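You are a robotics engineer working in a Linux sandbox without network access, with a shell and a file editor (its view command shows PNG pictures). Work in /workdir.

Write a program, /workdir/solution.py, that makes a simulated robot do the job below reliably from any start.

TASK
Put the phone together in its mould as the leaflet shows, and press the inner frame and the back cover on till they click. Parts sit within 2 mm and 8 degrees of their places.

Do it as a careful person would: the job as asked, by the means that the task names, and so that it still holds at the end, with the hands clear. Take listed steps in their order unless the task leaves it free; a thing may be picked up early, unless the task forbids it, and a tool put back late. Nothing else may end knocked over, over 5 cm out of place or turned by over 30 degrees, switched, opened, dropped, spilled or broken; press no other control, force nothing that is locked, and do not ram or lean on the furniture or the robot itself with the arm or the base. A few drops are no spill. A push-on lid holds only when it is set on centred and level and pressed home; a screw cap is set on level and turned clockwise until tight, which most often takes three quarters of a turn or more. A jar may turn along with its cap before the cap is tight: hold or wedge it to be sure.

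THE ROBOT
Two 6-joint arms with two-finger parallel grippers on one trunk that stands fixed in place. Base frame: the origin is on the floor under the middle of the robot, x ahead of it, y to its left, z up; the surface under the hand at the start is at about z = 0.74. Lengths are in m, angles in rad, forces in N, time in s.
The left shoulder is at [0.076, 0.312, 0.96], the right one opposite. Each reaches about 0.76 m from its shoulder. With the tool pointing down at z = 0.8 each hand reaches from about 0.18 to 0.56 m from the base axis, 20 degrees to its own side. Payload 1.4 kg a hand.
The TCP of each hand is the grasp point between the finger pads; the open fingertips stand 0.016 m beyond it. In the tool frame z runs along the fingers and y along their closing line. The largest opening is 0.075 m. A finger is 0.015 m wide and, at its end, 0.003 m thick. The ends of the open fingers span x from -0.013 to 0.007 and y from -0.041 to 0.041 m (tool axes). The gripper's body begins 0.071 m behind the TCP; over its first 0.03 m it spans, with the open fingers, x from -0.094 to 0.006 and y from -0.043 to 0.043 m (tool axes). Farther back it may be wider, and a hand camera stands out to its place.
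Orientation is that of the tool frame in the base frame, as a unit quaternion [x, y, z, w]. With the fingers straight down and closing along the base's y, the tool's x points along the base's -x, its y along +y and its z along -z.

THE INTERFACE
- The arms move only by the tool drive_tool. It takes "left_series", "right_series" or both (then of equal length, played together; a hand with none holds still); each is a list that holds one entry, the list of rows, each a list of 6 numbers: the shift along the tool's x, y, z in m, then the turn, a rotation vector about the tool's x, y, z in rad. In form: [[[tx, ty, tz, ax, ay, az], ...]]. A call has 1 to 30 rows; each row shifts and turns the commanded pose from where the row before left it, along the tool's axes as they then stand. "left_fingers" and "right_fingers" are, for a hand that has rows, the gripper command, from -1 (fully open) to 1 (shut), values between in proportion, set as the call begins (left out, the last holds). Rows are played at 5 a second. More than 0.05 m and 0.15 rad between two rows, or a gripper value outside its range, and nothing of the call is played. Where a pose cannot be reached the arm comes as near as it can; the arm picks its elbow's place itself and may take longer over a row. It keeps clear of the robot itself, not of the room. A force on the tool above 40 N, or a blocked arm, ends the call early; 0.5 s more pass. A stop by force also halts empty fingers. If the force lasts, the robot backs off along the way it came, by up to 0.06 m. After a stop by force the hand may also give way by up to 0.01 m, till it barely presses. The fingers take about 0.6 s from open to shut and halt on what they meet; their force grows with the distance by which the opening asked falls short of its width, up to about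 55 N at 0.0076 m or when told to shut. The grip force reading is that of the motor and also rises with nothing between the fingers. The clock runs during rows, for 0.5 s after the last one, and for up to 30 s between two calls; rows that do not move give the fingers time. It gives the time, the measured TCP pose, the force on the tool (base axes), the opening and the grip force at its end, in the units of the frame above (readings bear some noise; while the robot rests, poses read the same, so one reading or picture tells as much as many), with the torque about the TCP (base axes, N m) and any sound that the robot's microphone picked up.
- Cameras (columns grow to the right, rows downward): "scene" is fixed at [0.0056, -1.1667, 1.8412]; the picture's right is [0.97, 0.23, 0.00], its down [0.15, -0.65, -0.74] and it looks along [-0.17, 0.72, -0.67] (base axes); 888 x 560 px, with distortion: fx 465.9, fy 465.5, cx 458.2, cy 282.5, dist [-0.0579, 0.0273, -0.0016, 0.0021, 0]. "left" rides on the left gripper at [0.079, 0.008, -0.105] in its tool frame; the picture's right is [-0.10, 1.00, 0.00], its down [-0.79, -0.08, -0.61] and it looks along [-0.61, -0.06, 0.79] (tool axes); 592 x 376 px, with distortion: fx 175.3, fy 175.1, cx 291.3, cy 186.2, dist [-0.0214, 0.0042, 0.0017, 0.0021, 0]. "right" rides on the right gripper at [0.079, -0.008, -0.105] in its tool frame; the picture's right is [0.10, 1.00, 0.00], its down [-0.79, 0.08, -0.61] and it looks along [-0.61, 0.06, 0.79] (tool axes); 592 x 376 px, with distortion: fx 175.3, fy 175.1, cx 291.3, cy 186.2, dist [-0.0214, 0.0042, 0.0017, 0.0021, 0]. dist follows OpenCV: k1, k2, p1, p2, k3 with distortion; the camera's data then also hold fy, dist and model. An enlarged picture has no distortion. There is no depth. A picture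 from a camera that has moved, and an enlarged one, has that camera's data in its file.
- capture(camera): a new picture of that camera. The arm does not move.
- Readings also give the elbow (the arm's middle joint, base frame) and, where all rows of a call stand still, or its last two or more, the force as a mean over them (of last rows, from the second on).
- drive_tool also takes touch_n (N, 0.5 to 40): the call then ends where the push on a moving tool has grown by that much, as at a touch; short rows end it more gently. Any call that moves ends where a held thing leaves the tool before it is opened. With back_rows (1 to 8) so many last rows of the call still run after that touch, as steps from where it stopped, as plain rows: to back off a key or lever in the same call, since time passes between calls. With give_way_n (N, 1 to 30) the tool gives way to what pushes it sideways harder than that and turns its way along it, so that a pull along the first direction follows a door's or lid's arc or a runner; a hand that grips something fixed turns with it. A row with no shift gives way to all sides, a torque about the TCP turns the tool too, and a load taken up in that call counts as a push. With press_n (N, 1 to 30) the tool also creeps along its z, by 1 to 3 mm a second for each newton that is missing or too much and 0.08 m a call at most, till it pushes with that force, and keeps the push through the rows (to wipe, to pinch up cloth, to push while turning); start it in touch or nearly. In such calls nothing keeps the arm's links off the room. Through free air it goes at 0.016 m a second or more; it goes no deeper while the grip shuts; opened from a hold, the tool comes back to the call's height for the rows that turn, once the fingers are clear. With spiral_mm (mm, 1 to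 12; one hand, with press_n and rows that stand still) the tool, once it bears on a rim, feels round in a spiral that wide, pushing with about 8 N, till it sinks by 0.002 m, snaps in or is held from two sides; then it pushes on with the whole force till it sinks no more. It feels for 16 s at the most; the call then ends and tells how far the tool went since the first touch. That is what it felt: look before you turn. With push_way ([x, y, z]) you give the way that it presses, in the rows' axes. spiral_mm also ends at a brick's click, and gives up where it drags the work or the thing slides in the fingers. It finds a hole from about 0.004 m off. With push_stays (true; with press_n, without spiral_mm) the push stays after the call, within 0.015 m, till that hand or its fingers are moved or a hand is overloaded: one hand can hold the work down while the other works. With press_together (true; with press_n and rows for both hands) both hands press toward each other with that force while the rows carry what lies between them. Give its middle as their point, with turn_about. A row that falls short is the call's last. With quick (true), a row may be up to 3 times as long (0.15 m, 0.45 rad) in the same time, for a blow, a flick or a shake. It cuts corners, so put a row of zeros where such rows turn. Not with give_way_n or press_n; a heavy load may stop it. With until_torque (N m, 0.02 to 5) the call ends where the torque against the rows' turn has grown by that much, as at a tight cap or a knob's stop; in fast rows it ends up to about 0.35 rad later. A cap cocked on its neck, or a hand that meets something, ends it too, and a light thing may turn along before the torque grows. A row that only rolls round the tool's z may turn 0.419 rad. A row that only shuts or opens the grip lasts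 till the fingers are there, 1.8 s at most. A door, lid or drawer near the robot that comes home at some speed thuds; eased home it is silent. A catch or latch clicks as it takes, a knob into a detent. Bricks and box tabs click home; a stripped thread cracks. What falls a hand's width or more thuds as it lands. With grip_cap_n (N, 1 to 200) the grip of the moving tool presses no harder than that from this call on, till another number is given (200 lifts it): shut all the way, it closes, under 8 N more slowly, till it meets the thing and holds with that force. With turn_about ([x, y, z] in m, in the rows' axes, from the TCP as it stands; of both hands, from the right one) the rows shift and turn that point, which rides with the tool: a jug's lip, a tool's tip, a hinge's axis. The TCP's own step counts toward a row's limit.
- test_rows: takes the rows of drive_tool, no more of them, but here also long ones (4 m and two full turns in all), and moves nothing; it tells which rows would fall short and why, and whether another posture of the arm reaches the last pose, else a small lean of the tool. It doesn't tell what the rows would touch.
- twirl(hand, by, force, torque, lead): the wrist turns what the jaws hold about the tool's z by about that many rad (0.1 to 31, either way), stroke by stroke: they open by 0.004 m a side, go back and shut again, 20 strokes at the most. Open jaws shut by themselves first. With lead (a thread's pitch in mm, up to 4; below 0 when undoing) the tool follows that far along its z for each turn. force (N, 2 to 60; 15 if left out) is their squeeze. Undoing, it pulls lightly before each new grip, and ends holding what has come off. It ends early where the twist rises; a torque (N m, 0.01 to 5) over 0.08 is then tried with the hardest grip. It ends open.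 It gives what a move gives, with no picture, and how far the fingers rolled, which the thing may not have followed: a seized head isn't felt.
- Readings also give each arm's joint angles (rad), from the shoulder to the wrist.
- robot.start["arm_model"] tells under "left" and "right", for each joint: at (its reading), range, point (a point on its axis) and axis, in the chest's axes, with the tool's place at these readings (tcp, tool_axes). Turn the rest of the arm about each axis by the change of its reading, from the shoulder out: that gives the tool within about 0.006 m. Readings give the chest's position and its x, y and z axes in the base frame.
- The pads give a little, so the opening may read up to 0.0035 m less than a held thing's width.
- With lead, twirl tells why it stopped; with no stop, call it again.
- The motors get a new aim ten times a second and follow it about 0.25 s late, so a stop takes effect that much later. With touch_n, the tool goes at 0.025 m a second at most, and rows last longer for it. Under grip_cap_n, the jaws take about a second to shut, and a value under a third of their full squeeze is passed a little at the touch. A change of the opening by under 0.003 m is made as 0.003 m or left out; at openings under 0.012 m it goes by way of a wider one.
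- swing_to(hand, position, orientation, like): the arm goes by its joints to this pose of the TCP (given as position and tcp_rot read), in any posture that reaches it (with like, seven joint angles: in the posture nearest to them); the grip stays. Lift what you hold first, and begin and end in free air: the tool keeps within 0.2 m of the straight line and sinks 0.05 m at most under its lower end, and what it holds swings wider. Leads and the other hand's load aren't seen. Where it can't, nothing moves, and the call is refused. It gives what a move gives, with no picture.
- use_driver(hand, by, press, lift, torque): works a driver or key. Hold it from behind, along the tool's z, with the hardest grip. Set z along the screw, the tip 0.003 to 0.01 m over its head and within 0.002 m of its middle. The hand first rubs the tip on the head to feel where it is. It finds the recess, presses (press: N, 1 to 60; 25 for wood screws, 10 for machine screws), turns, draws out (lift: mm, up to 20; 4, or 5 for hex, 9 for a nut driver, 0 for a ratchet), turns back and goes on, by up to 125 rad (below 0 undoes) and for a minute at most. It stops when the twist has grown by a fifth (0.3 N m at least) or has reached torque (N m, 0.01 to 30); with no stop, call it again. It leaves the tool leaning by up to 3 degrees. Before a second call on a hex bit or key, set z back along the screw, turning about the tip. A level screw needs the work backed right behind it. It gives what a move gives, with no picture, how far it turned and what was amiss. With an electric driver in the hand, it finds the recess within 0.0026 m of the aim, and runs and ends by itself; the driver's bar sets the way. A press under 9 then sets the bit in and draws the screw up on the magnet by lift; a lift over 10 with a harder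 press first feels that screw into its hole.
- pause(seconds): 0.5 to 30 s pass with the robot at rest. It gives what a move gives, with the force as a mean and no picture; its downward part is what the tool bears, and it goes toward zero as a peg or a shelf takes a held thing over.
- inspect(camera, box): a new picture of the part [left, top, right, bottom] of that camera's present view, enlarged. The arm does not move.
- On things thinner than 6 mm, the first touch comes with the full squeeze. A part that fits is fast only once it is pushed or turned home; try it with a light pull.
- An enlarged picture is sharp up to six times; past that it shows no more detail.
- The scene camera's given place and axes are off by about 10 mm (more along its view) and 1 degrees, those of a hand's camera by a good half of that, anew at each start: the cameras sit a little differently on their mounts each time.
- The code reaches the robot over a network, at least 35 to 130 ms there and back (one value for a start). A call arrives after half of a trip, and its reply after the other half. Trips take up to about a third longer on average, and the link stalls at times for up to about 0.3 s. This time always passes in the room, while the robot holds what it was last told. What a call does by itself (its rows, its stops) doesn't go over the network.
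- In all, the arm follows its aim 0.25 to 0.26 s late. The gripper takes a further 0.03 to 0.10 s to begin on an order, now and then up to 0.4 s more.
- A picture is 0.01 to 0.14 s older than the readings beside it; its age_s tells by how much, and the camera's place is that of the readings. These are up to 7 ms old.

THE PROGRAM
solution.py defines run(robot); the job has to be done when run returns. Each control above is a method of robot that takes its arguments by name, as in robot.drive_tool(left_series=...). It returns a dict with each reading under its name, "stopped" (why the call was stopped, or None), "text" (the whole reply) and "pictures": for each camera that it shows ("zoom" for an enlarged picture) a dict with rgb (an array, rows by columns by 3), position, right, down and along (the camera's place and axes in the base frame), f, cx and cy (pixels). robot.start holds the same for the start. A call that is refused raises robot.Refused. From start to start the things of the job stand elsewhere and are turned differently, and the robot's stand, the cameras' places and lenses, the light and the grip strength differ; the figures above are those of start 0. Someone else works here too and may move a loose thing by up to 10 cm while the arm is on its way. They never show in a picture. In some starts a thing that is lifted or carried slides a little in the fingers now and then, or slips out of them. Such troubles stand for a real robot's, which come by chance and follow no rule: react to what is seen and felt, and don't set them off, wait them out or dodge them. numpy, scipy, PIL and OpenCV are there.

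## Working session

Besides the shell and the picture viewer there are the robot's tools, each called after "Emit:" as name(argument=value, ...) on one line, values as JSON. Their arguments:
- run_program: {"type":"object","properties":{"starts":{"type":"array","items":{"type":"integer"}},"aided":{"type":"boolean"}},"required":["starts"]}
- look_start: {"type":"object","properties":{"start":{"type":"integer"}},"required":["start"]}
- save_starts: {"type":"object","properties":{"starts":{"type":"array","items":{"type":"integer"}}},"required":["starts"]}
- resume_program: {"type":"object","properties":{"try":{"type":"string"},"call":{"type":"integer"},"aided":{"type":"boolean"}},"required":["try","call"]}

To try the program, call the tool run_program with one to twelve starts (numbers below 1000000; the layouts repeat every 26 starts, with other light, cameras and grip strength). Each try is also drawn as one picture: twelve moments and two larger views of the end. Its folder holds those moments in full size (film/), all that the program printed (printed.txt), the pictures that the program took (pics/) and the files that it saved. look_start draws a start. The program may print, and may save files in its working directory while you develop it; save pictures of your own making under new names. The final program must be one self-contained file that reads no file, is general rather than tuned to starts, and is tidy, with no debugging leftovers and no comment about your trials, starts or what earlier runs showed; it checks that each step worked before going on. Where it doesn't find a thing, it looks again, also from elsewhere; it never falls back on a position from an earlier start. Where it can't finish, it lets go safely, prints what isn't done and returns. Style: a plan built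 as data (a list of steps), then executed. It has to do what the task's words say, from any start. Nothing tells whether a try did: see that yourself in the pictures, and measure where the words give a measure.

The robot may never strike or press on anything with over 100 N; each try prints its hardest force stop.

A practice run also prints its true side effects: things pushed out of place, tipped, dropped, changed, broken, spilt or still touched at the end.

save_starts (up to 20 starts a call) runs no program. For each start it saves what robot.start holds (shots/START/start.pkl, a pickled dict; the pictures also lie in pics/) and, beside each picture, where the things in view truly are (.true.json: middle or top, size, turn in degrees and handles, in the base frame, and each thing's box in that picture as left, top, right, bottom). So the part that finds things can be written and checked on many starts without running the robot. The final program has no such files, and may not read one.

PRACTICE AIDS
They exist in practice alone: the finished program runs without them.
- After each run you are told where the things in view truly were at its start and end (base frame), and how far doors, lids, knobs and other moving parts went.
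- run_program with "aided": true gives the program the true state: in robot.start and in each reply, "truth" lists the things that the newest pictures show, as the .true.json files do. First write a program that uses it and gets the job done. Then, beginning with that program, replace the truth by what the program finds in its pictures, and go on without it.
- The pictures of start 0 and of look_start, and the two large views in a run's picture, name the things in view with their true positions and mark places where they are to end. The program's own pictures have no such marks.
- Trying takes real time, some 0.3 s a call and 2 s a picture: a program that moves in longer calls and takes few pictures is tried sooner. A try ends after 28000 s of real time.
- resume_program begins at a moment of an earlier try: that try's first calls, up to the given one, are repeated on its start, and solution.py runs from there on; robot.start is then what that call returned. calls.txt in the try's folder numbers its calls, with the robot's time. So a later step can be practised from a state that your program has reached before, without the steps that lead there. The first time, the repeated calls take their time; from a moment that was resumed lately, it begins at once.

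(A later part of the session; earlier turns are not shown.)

```bash
cd /workdir; cat src/90_dev.py | head -230; cat dev/build.py dev/ed.py
```

```text
import pickle, time, traceback, copy, base64, zlib
np.set_printoptions(precision=2, suppress=True, linewidth=220)
D6 = np.array([1, 1, 1, 1 / DEG, 1 / DEG, 1 / DEG])
LOG, LOOKS, CALLS, FITS, BENCH, PENDING = [], [], [0], [None], [None], []


def show(w):
    if isinstance(w, (float, np.floating)):
        return "%.2f" % w
    if isinstance(w, np.ndarray) and w.shape == (6,):
        return "[" + " ".join("%.2f" % v for v in w * D6) + "]"
    if isinstance(w, (list, tuple)):
        return "(" + " ".join(show(v) for v in w) + ")"
    if isinstance(w, Part):
        return w.name
    return str(w)


def note(*words):
    LOG.append(" ".join(show(w) for w in words))
    with open("log.txt", "a") as f:
        f.write(LOG[-1] + "\n")


def around(cls, name):
    def deco(f):
        if hasattr(cls, name):
            inner = getattr(cls, name)
            setattr(cls, name, functools.wraps(inner)(lambda self, *a, **k: f(lambda: inner(self, *a, **k), self, *a, **k)))
    return deco


@around(Sight, "fit")
def _(call, self, model, *a, **k):
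    found = call()
    FITS[0] = (model, found, self.T.copy())
    return found


@around(Sight, "seek")
def _(call, self, model, *a, **k):
    found = call()
    FITS[0] = (model, found, self.T.copy())
    return found


@around(Bench, "__init__")
def _(call, self, robot):
    BENCH[0] = self
    call()


@around(Bench, "sight")
def _(call, self, *a):
    sight, arm = call(), self.active
    LOOKS.append(dict(T=sight.T.copy(), solids=sight.solids, pictures=[
        dict(f=p.f, cx=p.centre[0], cy=p.centre[1], png=cv2.imencode(".jpg", p.rgb.astype(np.uint8), [cv2.IMWRITE_JPEG_QUALITY, 96, cv2.IMWRITE_JPEG_SAMPLING_FACTOR, cv2.IMWRITE_JPEG_SAMPLING_FACTOR_444])[1]) for p in sight.pictures],
        mount=arm.mount, side=arm.side, opening=arm.opening, q=arm.q, held=self.held and self.held.name, in_hand=self.in_hand,
        fits=[], fitted=[p.name for p in self.fitted], loose={p.name: self.poses[p] for p in self.loose}, call=CALLS[0]))
    return sight


def keep_fit(name, ok=True):
    if FITS[0] and LOOKS:
        model, found, eye = FITS[0]
        LOOKS[-1]["fits"].append(dict(name=name, ok=ok, model={k: v.astype(np.float32) if v.dtype == float else v for k, v in vars(model).items()} if name not in ("mat", "mould") else None,
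                                      found=vars(found), eye=eye))


@around(Bench, "observe")
def _(call, self, sight, thing, model, *a, **k):
    FITS[0] = None
    ok = call()
    if FITS[0]:
        f = FITS[0][1]
        target = isinstance(thing, Part) and len(a) == 4
        if target or not isinstance(thing, Part):
            keep_fit(show(thing), ok)
            name = show(thing)[:3]
            if thing == "mat":
                name = "rul" if (model.cues == STROKE).all() else "mat" if (model.cues == COOL).all() else "all"
            elif thing == "mould" and not (model.cues == WARM).any():
                name = "cha"
            PENDING.append("%s%s %.2f/%d" % ("" if ok else "!", name, f.share, f.count) + (" " + show(twist(self.poses[thing] if ok else f.T)) if target else ""))
        else:
            PENDING.append("+" if ok else "-")
    return ok


@around(Bench, "look")
def _(call, self, *a, **k):
    arm = self.active
    before, mould = arm.tip, self.poses.get("mould")
    PENDING.clear()
    try:
        return call()
    finally:
        moved = np.linalg.norm((self.mould - mould)[:2, 3]) if mould is not None else 0
        if LOOKS:
            LOOKS[-1].update(tool=arm.tool, mould=self.poses.get("mould"))
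        note(f"  L{len(LOOKS) - 1}{arm.side[0]} t{NOW[0]:.0f} c{CALLS[0]} tip", arm.tip.round(1), "d", (arm.tip - before).round(1), " ".join(PENDING).replace("+ ", "+").replace("- ", "-"), "MOULD MOVED %.1f" % moved if moved > .4 else "")


@around(Bench, "acquire")
def _(call, self, arm):
    call()
    note("acquire", arm.side, twist(inv(camera_mount(arm.side)) @ arm.mount), twist(arm.errors.frame()), "c", CALLS[0])


@around(Bench, "spot_mould")
def _(call, self, *a):
    call()
    note("MOULD", self.mould_known, twist(self.mould) if self.mould_known else "")


@around(Bench, "candidates")
def _(call, self, part, *a):
    found = call()
    note("cand", part, [(f.share, *f.T[:3, 3], yaw_of(f.T) / DEG) for f in found[:3]])
    return found


@around(Hands, "choose_grip")
def _(call, self, part, goal):
    t = time.process_time()
    grip = call()
    lean = twist(inv(grip.spot) @ grip.tool @ DOWN) * D6
    elbows = [grip.arm.errors.posture(T @ grip.tool)[2] for T in (self.lying(part), goal)]
    note("PICK", part, grip.arm.side, "spot", twist(grip.spot), "roll/pitch", lean[3:5].round(0), "elbows", elbows, "cost", grip.cost, "cpu", time.process_time() - t, "c", CALLS[0])
    self.dev_grip = (part, grip)
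    return grip


@around(Arm, "fingers")
def _(call, self, opening):
    call()
    if abs(self.opening - opening) > 1:
        note("  FINGERS", opening, "got", self.opening, "c", CALLS[0])


@around(Arm, "grip")
def _(call, self, forces):
    b = BENCH[0]
    part, grip = b.dev_grip
    miss = twist(inv(b.lying(part) @ grip.spot) @ self.tool @ inv(grip.tool) @ grip.spot)
    before = self.tip
    call()
    note("  CLOSED at", miss, "opening", self.opening, "of", grip.width, "kick", (self.tip - before).round(1))


@around(Hands, "let_go")
def _(call, self, spare):
    note("  RELEASE", self.held, twist(inv(self.seat(self.held)) @ self.active.tool @ self.righted()), "spare", spare, "c", CALLS[0])
    before = self.active.tip
    call()
    LOG[-1] += ""
    note("     kick", (self.active.tip - before).round(1))


HOPS = []


@around(Arm, "hop")
def _(call, self, T):
    call()
    tips = pose((0, 0, TIP))
    HOPS.append((CALLS[0], self.side, self.q, self.posture(T), self.bias, (self.tool @ tips - T @ tips)[:3, 3]))


@around(Hands, "home_in")
def _(call, self, *a):
    n = len(HOPS)
    try:
        call()
    finally:
        e = np.array([h[-1] for h in HOPS[n:]]).reshape(-1, 3)
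        note("  HOPS", len(e), "first", e[:1].round(1).ravel(), "rms", np.sqrt((e[1:] ** 2).mean(0)).round(1) if len(e) > 1 else "", "bias", str((self.active.bias / DEG).round(1)))


@around(Arm, "push")
def _(call, self, *a):
    c = CALLS[0]
    call()
    note("  PUSH clicks", self.clicks, "calls", CALLS[0] - c, "tip", self.tip.round(1))


@around(Arm, "take_aim")
def _(call, self):
    note("  AIM", self.side, "c", CALLS[0])
    call()


@around(Hands, "view_of_held")
def _(call, self, sight):
    f = call()
    keep_fit("held")
    note("     held %.2f/%d" % (f.share, f.count), self.active.opening, twist(f.T), "to seat", twist(inv(self.seat(self.held)) @ self.active.tool @ self.in_hand))
    return f


@around(Hands, "see_held")
def _(call, self):
    before = self.in_hand
    call()
    if self.in_hand is not before:
        note("  SLID", twist(inv(before) @ self.in_hand))


@around(Hands, "pick")
def _(call, self, part, goal):
    call()
    grip = self.grip
    note("  IN HAND", twist(inv(grip.spot) @ inv(self.in_hand) @ inv(grip.tool) @ grip.spot))


@around(Hands, "offset")
def _(call, self, part):
    T = call()
    sd = np.sqrt(np.diag(self.belief.P[self.belief.slots[part], self.belief.slots[part]]))
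    note("  OFFSET", part, twist(T), "sd z", sd[2], "c", CALLS[0])
    return T


@around(Hands, "coax")
def _(call, self, part, offset):
    note("  COAX", part)
    call()
"""build.py [exp.py] [run call] : builds solution.py for development"""
import sys,glob,base64,zlib
a=sys.argv[1:]
s=''.join(open(f).read() for f in sorted(glob.glob('/workdir/src/*.py')))
if a and a[0].endswith('.py'): s+='\n\n'+open(a.pop(0)).read()
if a:
    d=open(glob.glob(f'/workdir/runs/{a[0]}*/state_{a[1]}.pkl')[0],'rb').read()
    s+=f'\nSTATE = ({base64.b64encode(zlib.compress(d))!r}, {a[1]})\n'
open('/workdir/solution.py','w').write(s)
compile(s,'solution.py','exec')
print(len(s))
def sub(f,a,b):
    f='/workdir/src/'+f if '/' not in f else f
    s=open(f).read();assert s.count(a)==1,(f,a,s.count(a));open(f,'w').write(s.replace(a,b))
def between(f,a,b,new):
    f='/workdir/src/'+f
    s=open(f).read();i=s.index(a);j=s.index(b,i) if b else len(s);open(f,'w').write(s[:i]+new+s[j:])
```

```bash
cd /workdir; for d in runs/049*; do echo $d $(grep -c "^  L" $d/log.txt) "!mat" $(grep -c '!mat' $d/log.txt) "!mou(bymat)" $(grep 'all' $d/log.txt | grep -c '!mou'); done; grep -n "cand selfie" -A4 runs/049_start175/log.txt | cut -c1-260 | head -60
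```

```text
runs/049_start156 133 !mat 41 !mou(bymat) 6
runs/049_start159 126 !mat 26 !mou(bymat) 1
runs/049_start160 124 !mat 40 !mou(bymat) 7
runs/049_start162 139 !mat 52 !mou(bymat) 5
runs/049_start165 131 !mat 44 !mou(bymat) 7
runs/049_start171 134 !mat 37 !mou(bymat) 4
runs/049_start175 173 !mat 44 !mou(bymat) 25
runs/049_start176 132 !mat 48 !mou(bymat) 10
18:cand selfie camera ((0.86 205.04 -59.92 -3.20 0.68) (0.62 192.92 105.83 -3.21 -2.05) (0.50 9.01 -66.47 -3.19 -2.88))
19-STATE logic board 28
20-PICK logic board left spot [0.00 0.00 -0.35 0.00 0.00 90.00] roll/pitch [  0. -12.] elbows (1.09 1.25) cost 8.70 cpu 1.13 c 28
21-  L3l t58 c32 tip [148.6 -72.1  20.9] d [-0.8 -0.2 -0.9] all 0.85/438 mat 1.00/146 mou 0.87/186 -++rul 0.98/52 log 0.94/188 [149.90 -74.82 -3.20 0.00 0.00 2.95] 
22-  AIM left c 33
--
179:cand selfie camera ((0.37 88.92 -66.58 -2.08 2.73) (0.35 254.00 -43.38 -5.38 -45.47) (0.34 207.56 -64.00 -1.78 -17.56))
180-  L66l t574 c358 tip [-16.1 -45.7 150. ] d [0.2 1.4 1.2] all 0.65/617 mat 1.00/345 !mou 0.15/131 +++-+rul 1.00/63 
181-  L67l t578 c364 tip [-141.9  -40.1  148.2] d [ 1.7 -0.5 -0.3] all 0.63/692 mat 1.00/414 !mou 0.03/105 +-+-+rul 1.00/89 
182-  L68l t582 c370 tip [ 94.7 -63.  149.8] d [-2.6  1.9  0. ] all 0.72/597 mat 1.00/283 !mou 0.35/121 +++rul 1.00/37 
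183:cand selfie camera ((0.63 194.83 109.04 -6.50 2.94) (0.52 31.25 -68.78 4.99 1.46) (0.48 11.96 -66.01 -6.91 2.04))
184-TROUBLE the selfie camera is not where it was c 373
185-  L69l t590 c373 tip [191.2  96.5  28.8] d [1.1 0.3 1.3] !all 0.60/110 mat 0.86/56 mat 0.95/62 - 
186-TROUBLE the selfie camera is not where it was c 376
187-  L70l t594 c376 tip [ 35.7 -63.1  34.9] d [ 0.6 -2.6 -0.7] mou 0.77/617 !mat 0.00/0 !sel 0.50/38 [29.94 -70.43 3.87 0.62 -0.43 0.34] !sel 0.47/36 [29.86 -70.73 4.59 -0.03 -0.70 -0.04] 
--
191:cand selfie camera ((0.54 5.34 -63.78 -7.49 1.66) (0.52 12.01 -63.72 -7.82 1.93) (0.45 36.70 -66.14 -2.89 11.72))
192-TROUBLE the selfie camera is not where it was c 399
193-  L74l t624 c399 tip [ 11.  -57.7  27.9] d [ 0.7 -1.5  0.3] mou 0.80/605 !mat 0.00/0 !sel 0.37/28 [7.33 -65.17 -11.43 -0.41 1.80 1.17] !sel 0.37/28 [7.32 -65.20 -11.33 -0.45 1.67 0.92] 
194-TROUBLE the selfie camera is not where it was c 401
195-  L75l t624 c401 tip [ 11.  -57.7  27.9] d [ 0.  0. -0.] mou 0.79/605 !mat 0.00/0 !sel 0.38/29 [12.56 -65.54 -10.15 0.64 0.90 0.93] !sel 0.41/31 [10.97 -67.13 -4.42 3.41 -1.23 1.94] 
--
199:cand selfie camera ((0.57 194.02 108.06 -5.44 2.53) (0.51 -0.19 64.96 6.33 3.05) (0.47 85.92 23.69 -7.48 1.35))
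200-  L79l t647 c422 tip [-2.3 64.6 30.7] d [-2.4  0.6 -0.6] !all 0.58/205 !all 0.55/149 all 0.57/203 mat 0.91/95 !mou 0.07/48 +!sel 0.72/55 [-0.07 64.82 3.99 0.51 0.71 3.17] sel 0.72/55 [-0.08 64.79 4.02 0.49 0.75 3.21] 
201-  L80l t652 c425 tip [66.4 65.5 31.4] d [-0.5  0.2 -1.1] all 0.68/303 mat 0.86/118 !mou 0.08/33 ++!sel 0.66/50 [0.65 66.73 1.94 1.50 -0.52 2.90] sel 0.61/46 [0.66 76.48 4.54 0.50 0.93 2.55] 
202-PICK selfie camera left spot [0.00 0.00 0.28 0.00 0.00 90.00] roll/pitch [ -0. -24.] elbows (0.93 1.47) cost 11.18 cpu 3.32 c 425
203-  L81l t659 c429 tip [ 3.2 75.  15.8] d [ 2.2 -1.7 -0.1] !all 0.41/132 !all 0.60/132 !all 0.36/116 all 0.60/132 !mat 0.00/0 mou 0.89/134 -!sel 0.32/24 [0.73 76.23 4.79 0.38 0.87 2.47] sel 0.64/49 [0.84 73.41 4.11 0.75 0.75 2.71] 
--
216:cand selfie camera ((0.51 -2.38 64.49 7.13 2.62) (0.50 -25.23 90.19 -2.66 2.01) (0.47 6.30 93.25 -4.64 2.59))
217-TROUBLE the selfie camera is not where it was c 468
218-  L89l t718 c468 tip [-1.  61.3 31. ] d [ 1.3 -1.6 -0.4] !all 0.52/176 !all 0.43/112 !all 0.50/169 all 0.59/151 !mat 0.08/32 mou 0.66/127 -!sel 0.57/43 [-3.10 65.72 8.18 -6.98 -0.45 3.10] !sel 0.53/40 [-2.93 66.64 7.24 -6.59 0.06 3.48] 
219-TROUBLE the selfie camera is not where it was c 471
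220-  L90l t722 c471 tip [-26.7  89.   32. ] d [-0.7  0.4  0.9] !all 0.53/219 !all 0.56/126 !all 0.55/225 !all 0.54/122 all 0.56/229 mat 0.98/131 mou 0.94/109 -+ 
--
224:cand selfie camera ((0.63 194.47 108.43 -5.88 2.77) (0.50 -0.59 69.95 -2.26 2.80) (0.50 22.15 -68.65 3.86 1.05))
225-TROUBLE the selfie camera is not where it was c 492
226-  L94l t743 c492 tip [185.1  96.6  29. ] d [-0.7  0.8  0.1] !all 0.48/89 mat 0.90/60 mat 0.96/64 - 
227-TROUBLE the selfie camera is not where it was c 495
228-  L95l t747 c495 tip [-0.2 67.6 31.9] d [ 1.9 -2.   2.2] !all 0.57/188 all 0.67/162 mat 1.00/105 mou 0.83/119 -!sel 0.62/10 [-1.87 70.19 -2.63 -0.02 -0.31 2.80] !sel 0.62/10 [-1.90 70.16 -2.59 -0.02 -0.20 2.80] 
--
232:cand selfie camera ((0.53 5.14 -63.94 -7.08 1.77) (0.52 11.90 -63.67 -7.81 2.14) (0.46 3.35 -68.03 -0.61 -17.38))
233-TROUBLE the selfie camera is not where it was c 518
234-  L99l t778 c518 tip [ 12.1 -58.5  30.8] d [ 1.1 -0.5 -0.5] mou 0.81/616 !mat 0.00/0 !sel 0.32/24 [2.97 -64.96 -9.73 -0.18 0.04 1.01] !sel 0.37/28 [5.82 -65.19 -9.07 -0.23 0.52 0.35] 
235-TROUBLE the selfie camera is not where it was c 520
236-  L100l t778 c520 tip [ 12.2 -58.4  30.8] d [0.1 0.  0. ] mou 0.81/621 !mat 0.00/0 !sel 0.37/28 [10.50 -65.60 -6.51 2.82 -1.26 2.46] !sel 0.39/30 [10.08 -66.32 -4.53 3.48 -0.64 1.90] 
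--
240:cand selfie camera ((0.58 193.38 106.66 -4.09 2.79) (0.51 -1.79 63.26 6.93 2.63) (0.45 -24.43 89.85 -3.32 2.11))
241-TROUBLE the selfie camera was not found c 538
242-STATE selfie camera 538
243-  L104l t799 c544 tip [ -5.2 -97.6 149. ] d [-2.7  0.8 -1.4] all 0.69/695 mat 1.00/374 !mou 0.04/110 +++++rul 0.96/82 
244:cand selfie camera ((0.51 8.55 -68.18 1.22 1.05) (0.46 1.94 -67.59 -0.88 -5.77) (0.44 37.40 -65.38 -2.74 12.58))
245-TROUBLE the selfie camera is not where it was c 547
246-  L105l t805 c547 tip [ 12.3 -61.9  30.3] d [ 0.3 -0.4 -0.2] mou 0.82/608 !mat 0.00/0 !sel 0.49/37 [10.66 -68.99 2.28 1.69 0.78 0.34] !sel 0.49/37 [10.68 -69.00 2.30 1.68 0.38 0.05] 
247-TROUBLE the selfie camera is not where it was c 549
248-  L106l t805 c549 tip [ 12.3 -61.9  30.3] d [0.1 0.  0. ] mou 0.83/610 !mat 0.00/0 !sel 0.34/26 [4.26 -68.37 0.38 0.50 0.25 -5.26] !sel 0.43/33 [4.21 -68.63 1.32 1.40 -0.83 -2.43] 
--
252:cand selfie camera ((0.63 194.29 108.07 -5.59 2.92) (0.52 31.26 -68.53 3.91 1.55) (0.48 12.14 -65.77 -7.70 2.09))
253-TROUBLE the selfie camera is not where it was c 570
254-  L110l t826 c570 tip [187.7  96.8  28. ] d [1.  0.2 1.1] !all 0.54/100 mat 0.82/55 mat 0.80/53 - 
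255-TROUBLE the selfie camera is not where it was c 573
```

```bash
cd /workdir; sed -n 230,365p src/90_dev.py; sed -n 150,360p src/10_edges.py
```

```text
    call()


@around(Hands, "lay")
def _(call, self, part):
    save_state(self, part.name)
    return call()


@around(Hands, "press")
def _(call, self, part, opening):
    save_state(self, "press " + part.name)
    return call()


@around(Hands, "check")
def _(call, self, *parts):
    save_state(self, "check")
    CHECKING[0] = True
    try:
        return call()
    finally:
        CHECKING[0] = False


CHECKING = [False]


@around(Sight, "seek")
def _(call, self, model, T, *a, **k):
    found = call()
    part = next((p for p in PARTS if p.marks is model), None)
    if CHECKING[0] and part:
        note("     check", part, "%.2f/%d" % (found.share, found.count), twist(inv(T) @ found.T))
    return found


@around(Hands, "nudge")
def _(call, self, part, way):
    save_state(self, "nudge")
    return call()


@around(Hands, "take_off")
def _(call, self, part):
    save_state(self, "take off " + part.name)
    return call()


for step in FILLING + CLOSING + REOPENING:
    step.action = getattr(Hands, step.action.__name__)
NOW = [0]


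def trouble_init(self, text):
    Exception.__init__(self, text)
    note("TROUBLE", text, "c", CALLS[0])


Trouble.__init__ = trouble_init


class Counting:
    def __init__(self, robot):
        self.robot, self.start, self.Refused = robot, robot.start, robot.Refused

    def __getattr__(self, name):
        def call(**arguments):
            CALLS[0] += 1
            reply = getattr(self.robot, name)(**arguments)
            NOW[0] = reply.get("time_s", NOW[0])
            if reply.get("heard"):
                note("  HEARD", reply["heard"], "c", CALLS[0])
            return reply
        return call


def all_parts():
    return {p.name: p for p in INNER_PARTS + [FRAME, COVER]}


class Saver(pickle.Pickler):
    def persistent_id(self, x):
        if isinstance(x, Counting):
            return "robot"
        if isinstance(x, Part):
            return "part:" + x.name
        if isinstance(x, type) and globals().get(x.__name__) is x and x.__module__ == Part.__module__:
            return "class:" + x.__name__


def save_state(bench, tag=""):
    for arm in bench.arms:
        arm.lens = dict(arm.lens, rgb=np.zeros(arm.lens["rgb"].shape[:2] + (0,), np.uint8))
    with open(f"state_{CALLS[0]}.pkl", "wb") as f:
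        Saver(f, 2).dump(bench)
    note("STATE", tag, CALLS[0])


def load_state(robot, data, calls):
    import io

    class Loader(pickle.Unpickler):
        def persistent_load(self, x):
            return robot if x == "robot" else all_parts()[x[5:]] if x.startswith("part:") else globals()[x[6:]]
    CALLS[0] = calls
    BENCH[0] = Loader(io.BytesIO(zlib.decompress(base64.b64decode(data)))).load()
    b = BENCH[0]
    if not hasattr(b, "setbacks"):
        b.setbacks = 0
        b.stands = {p: flat(-(s[0, 3] - s[1, 3]) / 2 * s[0, 0] - (s[2, 3] - s[3, 3]) / 2 * s[2, 0], -(s[0, 3] - s[1, 3]) / 2 * s[0, 1] - (s[2, 3] - s[3, 3]) / 2 * s[2, 1], PEDESTAL, np.arctan2(s[0, 1], s[0, 0])) for p, s in b.stands.items()}
    if not hasattr(b, "stocked"):
        b.stocked = True
        b.mats.insert(0, next(a.errors.frame() for a in b.arms if a.sighted))
        for a in b.arms:
            a.calibrated = a.sighted
    return b


STATE, plain_run, EXPERIMENT = None, run, None


def run(robot):
    robot = Counting(robot)
    try:
        if STATE:
            EXPERIMENT(load_state(robot, *STATE))
        else:
            plain_run(robot)
    except Exception:
        note(traceback.format_exc())
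    finally:
        note("END calls", CALLS[0], "cpu", time.process_time())
        pickle.dump(LOOKS, open("looks.pkl", "wb"))
        pickle.dump(HOPS, open("hops.pkl", "wb"))
        print("\n".join(l[-200:] for l in LOG if l.startswith("Traceback")))

    def project(self, points):
        return self.centre + self.f * points[..., :2] / np.maximum(points[..., 2:], 1e-3)

    def shows(self, points, border=0.0):
        uv = self.project(points)
        return (points[..., 2] > 20) & (uv >= border).all(-1) & (uv <= self.size - 1 - border).all(-1)

    def sample(self, uv, blur=0.0):
        rgb = cv2.GaussianBlur(self.rgb, (0, 0), blur) if blur else self.rgb
        flat_uv = uv.reshape(len(uv), -1, 2).astype(np.float32)
        colours = cv2.remap(rgb, flat_uv, None, cv2.INTER_LINEAR, borderMode=cv2.BORDER_REPLICATE)
        return colours.reshape(uv.shape[:-1] + (3,))


class Probe:
    """The colour steps across a model's edges in one picture, within reach (mm) of where they are due."""
    STEP = 0.5

    def __init__(self, picture, points, model, T, reach):
        seen = carry(T, points)
        uv = picture.project(seen)
        along = unit(picture.project(carry(T, points + 0.1 * model.tangents)) - uv)
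        across = along[:, ::-1] * (1, -1)
        outward = picture.project(carry(T, points + 0.1 * model.normals)) - uv
        across *= np.sign((outward * across).sum(1, keepdims=True))
        self.scale, self.endwise = picture.f / seen[:, 2], np.abs(model.normals[:, 0]) > 0.7
        towards = (np.c_[across, -(across * seen[:, :2]).sum(1) / seen[:, 2]] * self.scale[:, None]) @ T[:3, :3]
        # How far (px) each sample moves across its edge with a shift or turn of the model in its own frame.
        self.slopes = np.c_[towards, np.cross(points, towards)]
        self.reach = np.maximum(reach * self.scale, 1.5)
        count = int(np.ceil((min(self.reach.max(), 120) + 3) / self.STEP))
        self.offsets = np.arange(-count, count + 1) * self.STEP
        spots = uv[:, None] + self.offsets[:, None] * across[:, None]
        colours = sum(picture.sample(spots + k * along[:, None]) for k in (-2, -1, 0, 1, 2)) / 5
        change = gaussian_filter1d(colours, 1.3, axis=1, order=1, mode="nearest") / self.STEP
        self.rise = np.where(model.cues[:, None] == ANY, np.sqrt((change ** 2).mean(2)),
                             np.einsum("nkc,nc->nk", change, CUES[model.cues]))
        strokes = model.cues == STROKE
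        self.rise[strokes] = -gaussian_filter1d(self.rise[strokes], 1.3, axis=1, order=1, mode="nearest") / self.STEP
        self.contrast = self.rise / (gaussian_filter1d(colours.mean(2), 4, axis=1, mode="nearest") + 15)
        self.contrast[((spots < 1) | (spots > picture.size - 2)).any(2)] = 0

    def matches(self):
        """For each sample the offset (px) of the best step, and whether there is a clear one."""
        rows = np.arange(len(self.scale))
        peak = np.zeros_like(self.rise, bool)
        peak[:, 1:-1] = (self.rise[:, 1:-1] > self.rise[:, :-2]) & (self.rise[:, 1:-1] >= self.rise[:, 2:])
        away = np.abs(self.offsets) / self.reach[:, None]
        worth = np.where(peak & (away <= 1), np.minimum(self.contrast, 0.25) * (1 - 0.5 * away), 0)
        best = worth.argmax(1).clip(1, len(self.offsets) - 2)
        before, at, after = (self.rise[rows, best + k] for k in (-1, 0, 1))
        fine = np.clip((before - after) / np.minimum(2 * (before - 2 * at + after), -1e-6), -0.5, 0.5)
        return self.offsets[best] + fine * self.STEP, (worth[rows, best] > 0.02) & (at > 1.5)

    def support(self, moves):
        """For each of a cloud of small moves of the model (rows of twists), how well its samples then lie on steps."""
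        shifts = moves @ self.slopes.T / self.STEP
        width = 2 * int(np.median(shifts.std(0)) / 5 + 1) + 1
        worth = np.minimum(self.contrast / 0.08, 1).clip(0).astype(np.float32)
        worth = cv2.blur(cv2.dilate(worth, np.ones((1, width), np.uint8)), (width, 1))
        worth -= worth.mean(1, keepdims=True)
        columns = np.rint(shifts + len(self.offsets) // 2).astype(int).clip(0, len(self.offsets) - 1)
        return worth[np.arange(len(self.scale)), columns].sum(1)


@dataclass
class Fit:
    """A pose, the share and the count of edge samples that bear it out, and its covariance."""
    T: np.ndarray
    share: float = 0.0
    count: int = 0
    doubt: np.ndarray = None


def covariance(doubt):
    return np.diag(np.square(doubt)) if np.ndim(doubt) == 1 else doubt


def narrowing(reach, least=0.45):
    """The reaches for a fit that begins with this one."""
    return [*np.geomspace(max(reach, 0.8), least, int(np.log(max(reach, 0.8) / least) / 0.45) + 2), least]


@dataclass
class Sight:
    """Pictures from one place. T takes the frame in which models are posed to the camera's frame;
    solids, in the camera's frame, may hide them."""
    pictures: list
    T: np.ndarray
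    solids: list

    @property
    def eye(self):
        return inv(self.T)[:3, 3]

    def probes(self, model, T, reach):
        T = self.T @ T
        points = model.seen_from(inv(T)[:3, 3])
        free = ~hidden(carry(T, points), np.zeros(3), self.solids)
        made = []
        for picture in sorted(self.pictures, key=lambda p: -p.f):
            inside = free & picture.shows(carry(T, points), 4)
            if inside.any():
                made.append(Probe(picture, points[inside], model[inside], T, reach))
                free &= ~inside
        return made

    def search(self, model, T, doubt):
        """Tries poses within the doubt of T at random, and closes in on one in which many of the model's edges are met."""
        doubt, move = 1.5 * covariance(doubt), np.zeros(6)
        spread = np.sqrt(np.diag(doubt))
        found = self.probes(model.thinned(250), T, 3 * (spread[:3].max() + spread[3:].max() * model.radius))
        for count in (4000, 2000, 1200, 800, 800) if found else ():
            moves = DICE.multivariate_normal(move, doubt, count, check_valid="ignore")
            best = moves[np.argsort(sum(p.support(moves) for p in found))[-30:]]
            move, doubt = best[-8:].mean(0), 1.3 * np.cov(best.T)
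        return T @ pose(move[:3], move[3:])

    def seek(self, model, T, doubt, reach, grain=0.1, shift=0.0):
        """The best of a few fits that begin with a search, which goes farther than the doubt by a shift in the model's plane."""
        wider = covariance(doubt) + covariance([shift, shift, 0, 0, 0, 0])
        return max((self.fit(model, self.search(model, T, wider), doubt, narrowing(reach), T, grain) for _ in range(5)),
                   key=lambda found: found.count)

    def fit(self, model, T, doubt, reaches=(1.2, 0.7, 0.4), prior=None, grain=0.1):
        """Refines the pose T of a model. doubt: how far it may lie from the prior pose (T if none is given),
        along and about the model's axes. grain (mm): how little a single sample is to be trusted."""
        prior, doubt = T if prior is None else prior, covariance(doubt)
        stiffness = np.linalg.inv(doubt)
        for reach in reaches:
            found = self.probes(model, T, reach)
            if not found:
                return Fit(prior, doubt=doubt)
            offsets, clear = (np.concatenate(x) for x in zip(*(p.matches() for p in found)))
            slopes = np.concatenate([p.slopes for p in found])
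            scale = np.concatenate([p.scale for p in found])
            noise = np.hypot(0.3, grain * scale)
            strayed, move = twist(inv(prior) @ T), np.zeros(6)
            for width in (reach, reach / 2, reach / 3, reach / 4, reach / 4):
                miss = (offsets - slopes @ move) / np.maximum(width * scale, 0.5)
                weights = clear / (1 + miss ** 2) ** 2 / noise ** 2 / 4
                normal = slopes.T @ (slopes * weights[:, None]) + stiffness
                move = np.linalg.solve(normal, slopes.T @ (weights * offsets) - stiffness @ strayed)
            T = T @ pose(move[:3], move[3:])
        met = clear & (np.abs(offsets - slopes @ move) < np.maximum(0.2 * scale, 0.7))
        # A model that lies off along one of its axes still meets all its edges that run that way.
        endwise = np.concatenate([p.endwise for p in found])
        poorer = min((met[kind].sum() + 5) / (kind.sum() + 5) for kind in (endwise, ~endwise))
        return Fit(T, min(met.mean(), 1.25 * poorer), int(met.sum()), np.linalg.inv(normal))

    def top_view(self, middle, half, z, scale):
        """A square of the plane at height z as seen from above, and where in it something is seen."""
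        steps = np.arange(-half, half + 1) / scale
        x, y = np.meshgrid(middle[0] + steps, middle[1] + steps)
        points = carry(self.T, np.dstack([x, y, np.full_like(x, z)]))
        view, seen = np.zeros(x.shape + (3,), np.float32), np.zeros(x.shape, bool)
        for picture in sorted(self.pictures, key=lambda p: p.f):
            inside = picture.shows(points, 1)
            if inside.any():
                blur = max(0.4 * picture.f / np.median(points[inside, 2]) / scale, 0.3)
                view[inside] = picture.sample(picture.project(points), blur)[inside]
                seen |= inside
        coarse = points[::4, ::4]
        blocked = hidden(coarse.reshape(-1, 3), np.zeros(3), self.solids, 1.5).reshape(coarse.shape[:2])
        seen &= ~np.kron(blocked, np.ones((4, 4), bool))[:len(x), :len(x)]
        return view, cv2.erode(seen.astype(np.uint8), np.ones((5, 5), np.uint8))

    def locate(self, model, paint, middle, reach, z, yaws, scale):
        """The few level poses at height z, within reach of middle, in which a model's edges and its paint (pairs of
        a colour and points) are best met, the best first. scale (px/mm) sets how nearly they have to be met."""
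        model, eye = model.thinned(70), self.eye
        level = z + model.corners[..., 2].mean()
        inner, margin = int(reach * scale), int((model.radius + 8) * scale) + 1
        view, seen = self.top_view(middle, inner + margin, level, scale)
        size = 2 * inner + 1
        light = cv2.GaussianBlur(view.mean(2), (0, 0), 2.5) + 15
        slope = [cv2.Sobel(view, -1, *d) * (seen / light / 8)[..., None] for d in ((1, 0), (0, 1))]
        painted = [likeness(view, colour) * seen / len(points) / len(paint) for colour, points in paint]

        @functools.lru_cache(None)
        def steps(cue, way):
            c, s = np.cos(way * np.pi / 12), np.sin(way * np.pi / 12)
            across, along = c * slope[0] + s * slope[1], c * slope[1] - s * slope[0]
            if cue == ANY:
                step = np.sqrt((across ** 2).mean(2)) - np.sqrt((along ** 2).mean(2))
            else:
                step = across @ CUES[cue] - np.abs(along @ CUES[cue])
            met = cv2.dilate((step / (step.clip(0) + 0.04)).clip(0).astype(np.float32), np.ones((2, 2), np.uint8))
            return (met - 0.5 * cv2.blur(met, (13, 13))) / len(model.cues)

        def window(layer, point):
            ray = point - eye
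            spot = (eye + ray * (level - eye[2]) / ray[2])[:2] - middle
            u, v = np.rint(spot * scale + margin + 0.25).astype(int).clip(0, 2 * margin)
            return layer[v:v + size, u:u + size]

        scores = []
        for yaw in yaws:
            T = flat(*middle, z, yaw)
            posed = model.moved(T)
            ways = np.rint(np.arctan2(posed.normals[:, 1], posed.normals[:, 0]) * 12 / np.pi).astype(int) % 24
            scores.append(sum(window(steps(*kind), p) for p, *kind in zip(posed.seen_from(eye), posed.cues, ways))
                          + sum(window(layer, p) for layer, (_, ps) in zip(painted, paint) for p in carry(T, ps)))
        best, turns, found = np.max(scores, 0).astype(np.float32) / 2, np.argmax(scores, 0), []
        for _ in range(3):
            _, top, _, (u, v) = cv2.minMaxLoc(best)
            found.append(Fit(flat(*(middle + (np.array([u, v]) - inner) / scale), z, yaws[turns[v, u]]), top))
            cv2.circle(best, (u, v), int(model.radius * scale / 2) + 2, 0, -1)
        return found
```

```bash
cd /workdir; for d in runs/049*; do echo $d; grep 'all' $d/log.txt | grep -E '!mou|!mat' | cut -c1-170 | head -8; done | head -80; grep -n "def lift_over" -A16 src/10_edges.py; grep -n "def area" -A8 src/10_edges.py
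```

```text
runs/049_start156
  L23r t210 c133 tip [138.3 -17.8   1.9] d [-0.9 -0.6 -0.1] all 0.91/530 mat 1.00/231 !mou 0.59/60 ++++rul 0.94/34 lar 0.99/83 [139.73 -15.44 -3.20 0.00 0.00 6.29] 
  L24r t222 c139 tip [137.1 -14.6  -0.8] d [0.3 0.6 0.3] all 0.90/518 mat 1.00/229 !mou 0.54/54 ++++rul 0.89/33 lar 0.98/82 [139.68 -15.45 -3.20 0.00 0.00 6.30] 
  L25r t225 c142 tip [137.  -14.6  -0.7] d [ 0.1  0.  -0.1] all 0.92/504 mat 1.00/270 !mou 0.54/36 ++++rul 0.86/37 lar 0.81/50 [139.52 -14.36 -2.58 -0.17 -1.71 6.75] 
  L46r t391 c247 tip [ 205.3 -101.8    0.8] d [-0.  -0.4 -0.2] all 0.84/189 mat 1.00/122 !mou 0.56/22 +!rul 0.43/9 !ear 0.70/70 [204.92 -100.06 -3.21 0.00 0.00 -4.24] ear
  L47r t398 c251 tip [ 203.6 -100.1   -1.2] d [-0.9  0.1  0.4] all 0.88/195 mat 1.00/120 !mou 0.59/24 +!rul 0.40/8 ear 0.79/79 [204.91 -100.06 -3.20 0.00 0.00 -3.86] 
  L48r t401 c254 tip [ 204.3 -100.2   -2.2] d [ 0.3 -0.2 -0.3] all 0.86/191 mat 1.00/120 !mou 0.56/20 +!rul 0.35/6 !ear 0.71/71 [204.95 -100.10 -3.22 0.00 0.00 -3.85] ear
  L69l t564 c356 tip [-139.6  -16.8   20.4] d [0.8 0.6 0.4] all 0.79/441 !mat 0.60/111 mou 0.90/263 ++rul 1.00/22 mot 0.84/54 [-140.14 -14.87 -3.20 0.00 0.00 0.03] 
  L90l t687 c445 tip [ 0.4 91.4  0.1] d [-0.6  0.3  0.2] all 0.66/127 !mat 0.32/12 mou 0.79/119 bat 0.91/180 [0.33 88.34 -3.11 -0.22 -0.39 2.87] 
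runs/049_start159
  L65l t449 c306 tip [-141.2  -17.2   -1. ] d [-0.5  0.1 -0.1] all 0.84/342 !mat 0.47/60 mou 0.81/209 +mot 0.91/58 [-140.02 -15.24 -3.20 0.00 0.00 0.00] 
  L66l t456 c310 tip [-139.6  -15.7   -2.5] d [ 1.  -0.5 -0.1] all 0.78/313 !mat 0.55/55 mou 0.84/213 +mot 0.88/56 [-140.04 -15.19 -3.20 0.00 0.00 0.00] 
  L67l t459 c313 tip [-139.8  -15.8   -2.5] d [0.  0.  0.1] all 0.89/347 !mat 0.62/74 mou 0.93/242 +mot 0.98/45 [-139.88 -15.26 -2.02 -1.04 1.96 0.00] 
  L78l t532 c362 tip [-187.1  -74.1   -2. ] d [0.6 0.3 0. ] all 0.84/214 mat 0.98/126 !mou 0.64/54 rul 1.00/16 lou 0.90/104 [-199.79 -74.89 -3.20 0.00 0.00 5.85] 
  L117l t783 c531 tip [119.7  85.3  -3.5] d [-0.6  0.3 -0.4] all 0.86/214 !mat 0.56/111 mou 0.96/105 rul 0.96/27 bac 0.96/234 [148.26 85.23 -3.25 0.35 0.08 -0.14] 
runs/049_start160
  L41r t310 c204 tip [ 206.6 -100.4   19.2] d [0.6 0.3 0.1] all 0.89/268 mat 1.00/196 !mou 0.64/27 +rul 0.73/19 ear 0.85/85 [204.92 -100.03 -3.20 0.00 0.00 -4.04] 
  L42r t317 c209 tip [ 204.7 -101.7   -0.3] d [-0.5 -0.3 -0.2] all 0.87/181 mat 1.00/122 !mou 0.41/9 +!rul 0.42/5 ear 0.83/83 [204.87 -100.04 -3.20 0.00 0.00 -4.02] 
  L43r t323 c213 tip [205.3 -99.8  -3.1] d [ 0.   0.  -0.1] all 0.87/177 mat 1.00/123 !mou 0.28/5 +ear 0.85/85 [204.86 -100.06 -3.20 0.00 0.00 -4.01] 
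  L71l t514 c339 tip [-188.4  -70.2   21.7] d [-1.1  1.7  0.6] all 0.77/255 mat 1.00/157 !mou 0.57/74 rul 1.00/20 lou 0.91/106 [-199.90 -74.93 -3.20 0.00 0.00 6.01] 
  L72l t520 c344 tip [-188.1  -75.4    0.7] d [-0.3  0.1 -0. ] all 0.80/209 mat 0.97/130 !mou 0.54/45 rul 1.00/16 lou 0.84/97 [-199.90 -74.87 -3.20 0.00 0.00 5.95] 
  L73l t524 c347 tip [-187.8  -74.1   -2.3] d [-0.2 -0.  -0.1] all 0.81/210 mat 0.97/130 !mou 0.57/47 rul 1.00/16 lou 0.85/99 [-199.87 -74.83 -3.20 0.00 0.00 5.93] 
  L74l t527 c351 tip [-187.8  -74.2   -2.3] d [ 0.6 -0.2  0.1] all 0.76/174 mat 0.97/139 !mou 0.51/45 rul 1.00/21 lou 0.97/106 [-199.96 -75.39 -2.97 -0.79 -0.10 4.89] 
runs/049_start162
  L27l t276 c165 tip [143.  -17.2   1.4] d [ 0.2 -0.3 -0.3] all 0.80/160 !mat 0.60/66 mou 0.89/93 rul 0.78/25 lar 0.86/72 [140.08 -14.91 -3.20 0.00 0.00 5.96] 
  L28l t304 c177 tip [144.8 -14.8   2. ] d [ 1.1 -0.5  0.5] all 0.76/154 !mat 0.61/65 mou 0.88/91 rul 0.77/24 lar 0.90/76 [140.07 -14.91 -3.20 0.00 0.00 5.99] 
  L29l t322 c185 tip [143.5 -13.7   0.8] d [ 0.4 -0.2  0.1] all 0.79/158 !mat 0.62/65 mou 0.88/92 rul 0.81/25 lar 0.90/76 [140.06 -14.90 -3.20 0.00 0.00 5.99] 
  L95l t799 c487 tip [ 4.2 93.1 26.4] d [ 4.9 -0.8  1.7] all 0.75/109 !mat 0.00/0 mou 0.83/110 bat 0.90/194 [-1.21 87.65 -3.20 0.00 0.00 3.47] 
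  L96l t805 c492 tip [-1.1 91.8  5.5] d [-0.2  0.1 -0.2] all 0.65/102 !mat 0.50/7 mou 0.90/106 bat 0.88/189 [-1.12 87.66 -3.20 0.00 0.00 3.46] 
  L98l t828 c505 tip [-1.  93.3  2.5] d [-0.6  0.1 -0.1] all 0.69/110 !mat 0.35/15 mou 0.80/94 bat 0.95/197 [-0.53 87.76 -3.14 0.00 0.11 3.13] 
  L113l t916 c562 tip [-93.5  86.8  25.5] d [2.1 0.4 1.6] !all 0.56/263 !all 0.44/146 all 0.60/269 !mat 0.45/107 !mou 0.62/95 inn 0.76/223 [-148.06 84.08 -3.20 0.00 0.00 
  L114l t923 c567 tip [-96.4  85.7   3.7] d [ 0.6 -0.5  0.2] !all 0.49/111 !all 0.52/112 !all 0.29/116 !all 0.26/115 all 0.62/133 mat 1.00/58 !mou 0.47/80 inn 0.83/240 [-
runs/049_start165
  L40r t330 c213 tip [ 204.4 -100.2   19.1] d [ 1.2  0.3 -0. ] all 0.79/264 mat 0.94/198 !mou 0.56/36 +!rul 0.64/23 ear 0.83/83 [204.89 -99.99 -3.20 0.00 0.00 -4.22] 
  L41r t335 c218 tip [ 204.5 -101.3    0.6] d [-0.1  0.1  0.2] all 0.85/186 mat 1.00/127 !mou 0.28/8 +!rul 0.59/13 ear 0.81/81 [204.91 -99.96 -3.20 0.00 0.00 -4.18] 
  L42r t347 c224 tip [204.9 -99.8  -2.4] d [-0.2 -0.4 -0.3] all 0.84/182 mat 1.00/128 !mou 0.23/6 +!rul 0.38/6 ear 0.75/75 [204.92 -99.95 -3.20 0.00 0.00 -4.16] 
  L43r t350 c227 tip [204.6 -99.9  -2.4] d [0.7 0.5 0.2] all 0.88/185 mat 1.00/134 !mou 0.24/26 +!ear 0.68/57 [204.44 -100.00 -2.52 -1.54 2.09 -4.33] ear 0.67/56 [204.50 
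  L60r t469 c310 tip [198.8 -59.4  20.4] d [-5.5  1.5  0.9] all 0.66/241 mat 0.86/146 !mou 0.42/45 +rul 1.00/26 sel 0.79/60 [204.98 -59.87 -3.20 0.00 0.00 1.57] 
  L61r t475 c315 tip [205.7 -60.5   0.9] d [ 1.1 -0.6 -0.1] all 0.75/239 mat 0.93/142 !mou 0.00/0 +rul 1.00/24 !sel 0.71/54 [205.02 -60.11 -3.22 0.02 -0.00 1.79] sel 0.87
  L87r t638 c423 tip [ 2.7 88.6 16.3] d [ 0.4 -0.9 -0. ] all 0.80/123 !mat 0.21/6 mou 0.94/119 !bat 0.71/154 [-0.09 87.53 -3.98 -0.44 0.17 3.16] bat 0.71/153 [-0.29 86.63
  L88r t644 c428 tip [-0.8 89.6  4.4] d [-0.7 -0.2  0.3] all 0.65/91 !mat 0.24/5 mou 0.71/84 !bat 0.65/140 [-0.24 86.69 -3.24 -0.01 0.02 2.95] bat 0.65/141 [-0.26 86.66 -
runs/049_start171
  L1l t22 c22 tip [-146.6  -32.3  150.3] d [1.3 1.  0.6] !all 0.38/267 !all 0.38/266 !all 0.53/369 !all 0.53/369 all 0.52/368 mat 0.78/315 !mou 0.16/46 !rul 0.49/44 
  L25r t261 c151 tip [136.6 -16.   -0.8] d [0.1 0.4 0.3] all 0.93/384 mat 1.00/239 !mou 0.64/58 +++rul 0.84/36 lar 0.95/61 [139.56 -15.74 -2.25 -1.69 0.45 6.06] 
  L42r t392 c234 tip [ 204.4 -100.7    0.9] d [ 0.8 -0.3 -0.5] all 0.69/202 mat 0.75/114 !mou 0.51/44 +!rul 0.42/20 ear 0.83/83 [204.83 -99.91 -3.20 0.00 0.00 -3.99] 
  L43r t399 c238 tip [ 203.1 -100.6   -1.8] d [-1.2 -0.1  0.2] all 0.75/209 mat 0.75/113 !mou 0.54/44 +!rul 0.23/11 ear 0.85/85 [204.81 -99.93 -3.20 0.00 0.00 -3.95] 
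  L78l t681 c406 tip [-2.7 86.7  5.5] d [0.1 0.1 0.2] all 0.73/89 !mat 0.47/7 mou 0.83/91 bat 0.81/174 [-2.30 88.51 -3.20 0.00 0.00 3.49] 
  L80l t706 c418 tip [-2.5 87.8  1.8] d [-0.2  0.3  0.4] all 0.85/100 !mat 0.79/11 mou 0.85/89 bat 0.81/174 [-2.33 88.49 -3.20 0.00 0.00 3.50] 
  L81l t712 c422 tip [-3.  86.7  0.2] d [ 0.3  0.  -0.1] all 0.64/81 !mat 0.83/10 mou 0.72/76 bat 0.81/174 [-2.34 88.49 -3.20 0.00 0.00 3.51] 
  L82l t727 c429 tip [-2.4 87.4  1.4] d [ 1.3 -0.7  0.4] !all 0.57/83 !all 0.57/83 all 0.62/87 !mat 0.54/7 mou 0.82/85 bat 0.81/176 [-2.38 88.48 -3.20 0.00 0.00 3.52] 
runs/049_start175
  L62l t516 c323 tip [202.6 -60.4  11.4] d [ 0.5 -0.9 -0.9] !all 0.55/204 !all 0.53/182 !all 0.55/203 !all 0.53/184 all 0.53/185 !mat 0.31/36 mou 0.80/165 rul 0.74/25 !se
  L63l t524 c328 tip [204.6 -59.4   3.7] d [0.1 0.1 0.2] !all 0.61/202 !all 0.59/178 all 0.60/199 !mat 0.14/19 mou 0.84/160 rul 0.90/28 sel 0.84/64 [204.76 -61.96 -3.20 0
  L64l t536 c334 tip [204.9 -59.3  -0.5] d [ 0.5 -0.3  0.4] !all 0.57/185 !all 0.54/160 all 0.62/202 !mat 0.20/22 mou 0.84/158 rul 0.87/27 sel 0.76/58 [204.76 -61.90 -3.2
  L65r t562 c350 tip [215.6 -82.2 153.2] d [-2.5  5.5  2. ] all 0.67/463 mat 0.65/292 !mou 0.06/70 ++rul 1.00/89 
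  L66l t574 c358 tip [-16.1 -45.7 150. ] d [0.2 1.4 1.2] all 0.65/617 mat 1.00/345 !mou 0.15/131 +++-+rul 1.00/63 
  L67l t578 c364 tip [-141.9  -40.1  148.2] d [ 1.7 -0.5 -0.3] all 0.63/692 mat 1.00/414 !mou 0.03/105 +-+-+rul 1.00/89 
  L68l t582 c370 tip [ 94.7 -63.  149.8] d [-2.6  1.9  0. ] all 0.72/597 mat 1.00/283 !mou 0.35/121 +++rul 1.00/37 
  L71l t598 c382 tip [-185.  -125.7  150.8] d [0.8 2.3 0.8] all 0.66/565 mat 0.99/416 !mou 0.25/104 +---rul 1.00/89 
runs/049_start176
  L13l t156 c90 tip [-143.4  -85.2   19.5] d [-1.3  1.5  0.1] all 0.74/393 mat 1.00/212 !mou 0.54/129 ++rul 1.00/69 cha 0.77/113 [-140.20 -74.59 -3.20 0.00 0.00 -4.36] 
  L14l t162 c95 tip [-141.1  -85.5    0.4] d [ 0.4 -0.1 -0.2] all 0.76/356 mat 1.00/204 !mou 0.50/123 +rul 1.00/65 cha 0.81/118 [-140.23 -74.65 -3.20 0.00 0.00 -4.37] 
  L15l t169 c99 tip [-141.2  -84.5   -2.3] d [-0.1 -0.1 -0.1] all 0.79/372 mat 0.99/198 !mou 0.56/132 +rul 1.00/64 cha 0.81/118 [-140.23 -74.64 -3.20 0.00 0.00 -4.35] 
  L25r t240 c145 tip [136.7 -15.5   0.7] d [0.  0.1 0. ] all 0.94/359 mat 1.00/206 !mou 0.61/62 +++rul 0.83/35 lar 0.94/61 [139.90 -15.05 -1.91 2.02 0.35 6.52] 
  L42r t371 c227 tip [206.3 -99.1  19.5] d [ 2.7 -0.3 -0.9] !all 0.62/167 !all 0.61/142 all 0.63/170 !mat 0.45/101 !mou 0.65/40 -!rul 0.51/21 ear 0.84/84 [204.93 -100.02 
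  L43r t378 c232 tip [ 204.2 -100.7    1.4] d [-0.5 -0.4 -0.3] all 0.81/178 mat 0.92/113 !mou 0.50/19 +!rul 0.59/19 ear 0.84/84 [204.87 -99.99 -3.20 0.00 0.00 -4.24] 
  L44r t393 c239 tip [ 204.1 -100.1   -2.1] d [ 0.1  0.  -0.2] all 0.71/158 mat 0.74/96 !mou 0.47/16 +!rul 0.63/17 ear 0.90/90 [204.82 -100.02 -3.20 0.00 0.00 -4.20] 
  L73l t593 c368 tip [-188.6  -72.2   21.5] d [-1.7  2.6  1. ] all 0.66/219 mat 0.97/149 !mou 0.59/87 rul 0.90/18 lou 0.85/99 [-199.89 -74.98 -3.20 0.00 0.00 6.04] 
113:def lift_over(points, blocks, beside, above):
114-    """How far the points have to rise to clear upright blocks by these margins."""
115-    blocks = np.array(blocks)
116-    outside = blocks[..., :3] @ points.T + blocks[..., 3:]
117-    return np.where(outside[:, :4].max(1) < beside, above - outside[:, 4], 0).max()
118-
119-
120-def hidden(points, eye, solids, margin=0.3):
121-    """Which points have one of the convex solids between them and the eye."""
122-    rays = eye - points
123-    blocked = np.zeros(len(points), bool)
124-    for solid in solids:
125-        height = points @ solid[:, :3].T + solid[:, 3] - margin
126-        rate = rays @ solid[:, :3].T
127-        t = -height / np.where(np.abs(rate) < 1e-9, 1e-9, rate)
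128-        enter = np.where(rate < 0, t, 0).max(1).clip(0)
129-        leave = np.where(rate >= 0, t, 1).min(1)
89:def area(x0, x1, y0, y1, z, count=4):
90-    return np.array([(x, y, z) for x in np.linspace(x0, x1, count) for y in np.linspace(y0, y1, count)])
91-
92-
93-def ring(w, h, z, count=5):
94-    points = area(-w / 2, w / 2, -h / 2, h / 2, z, count)
95-    return points[np.isclose(np.abs(points[:, :2]), (w / 2, h / 2)).any(1)]
96-
97-
```

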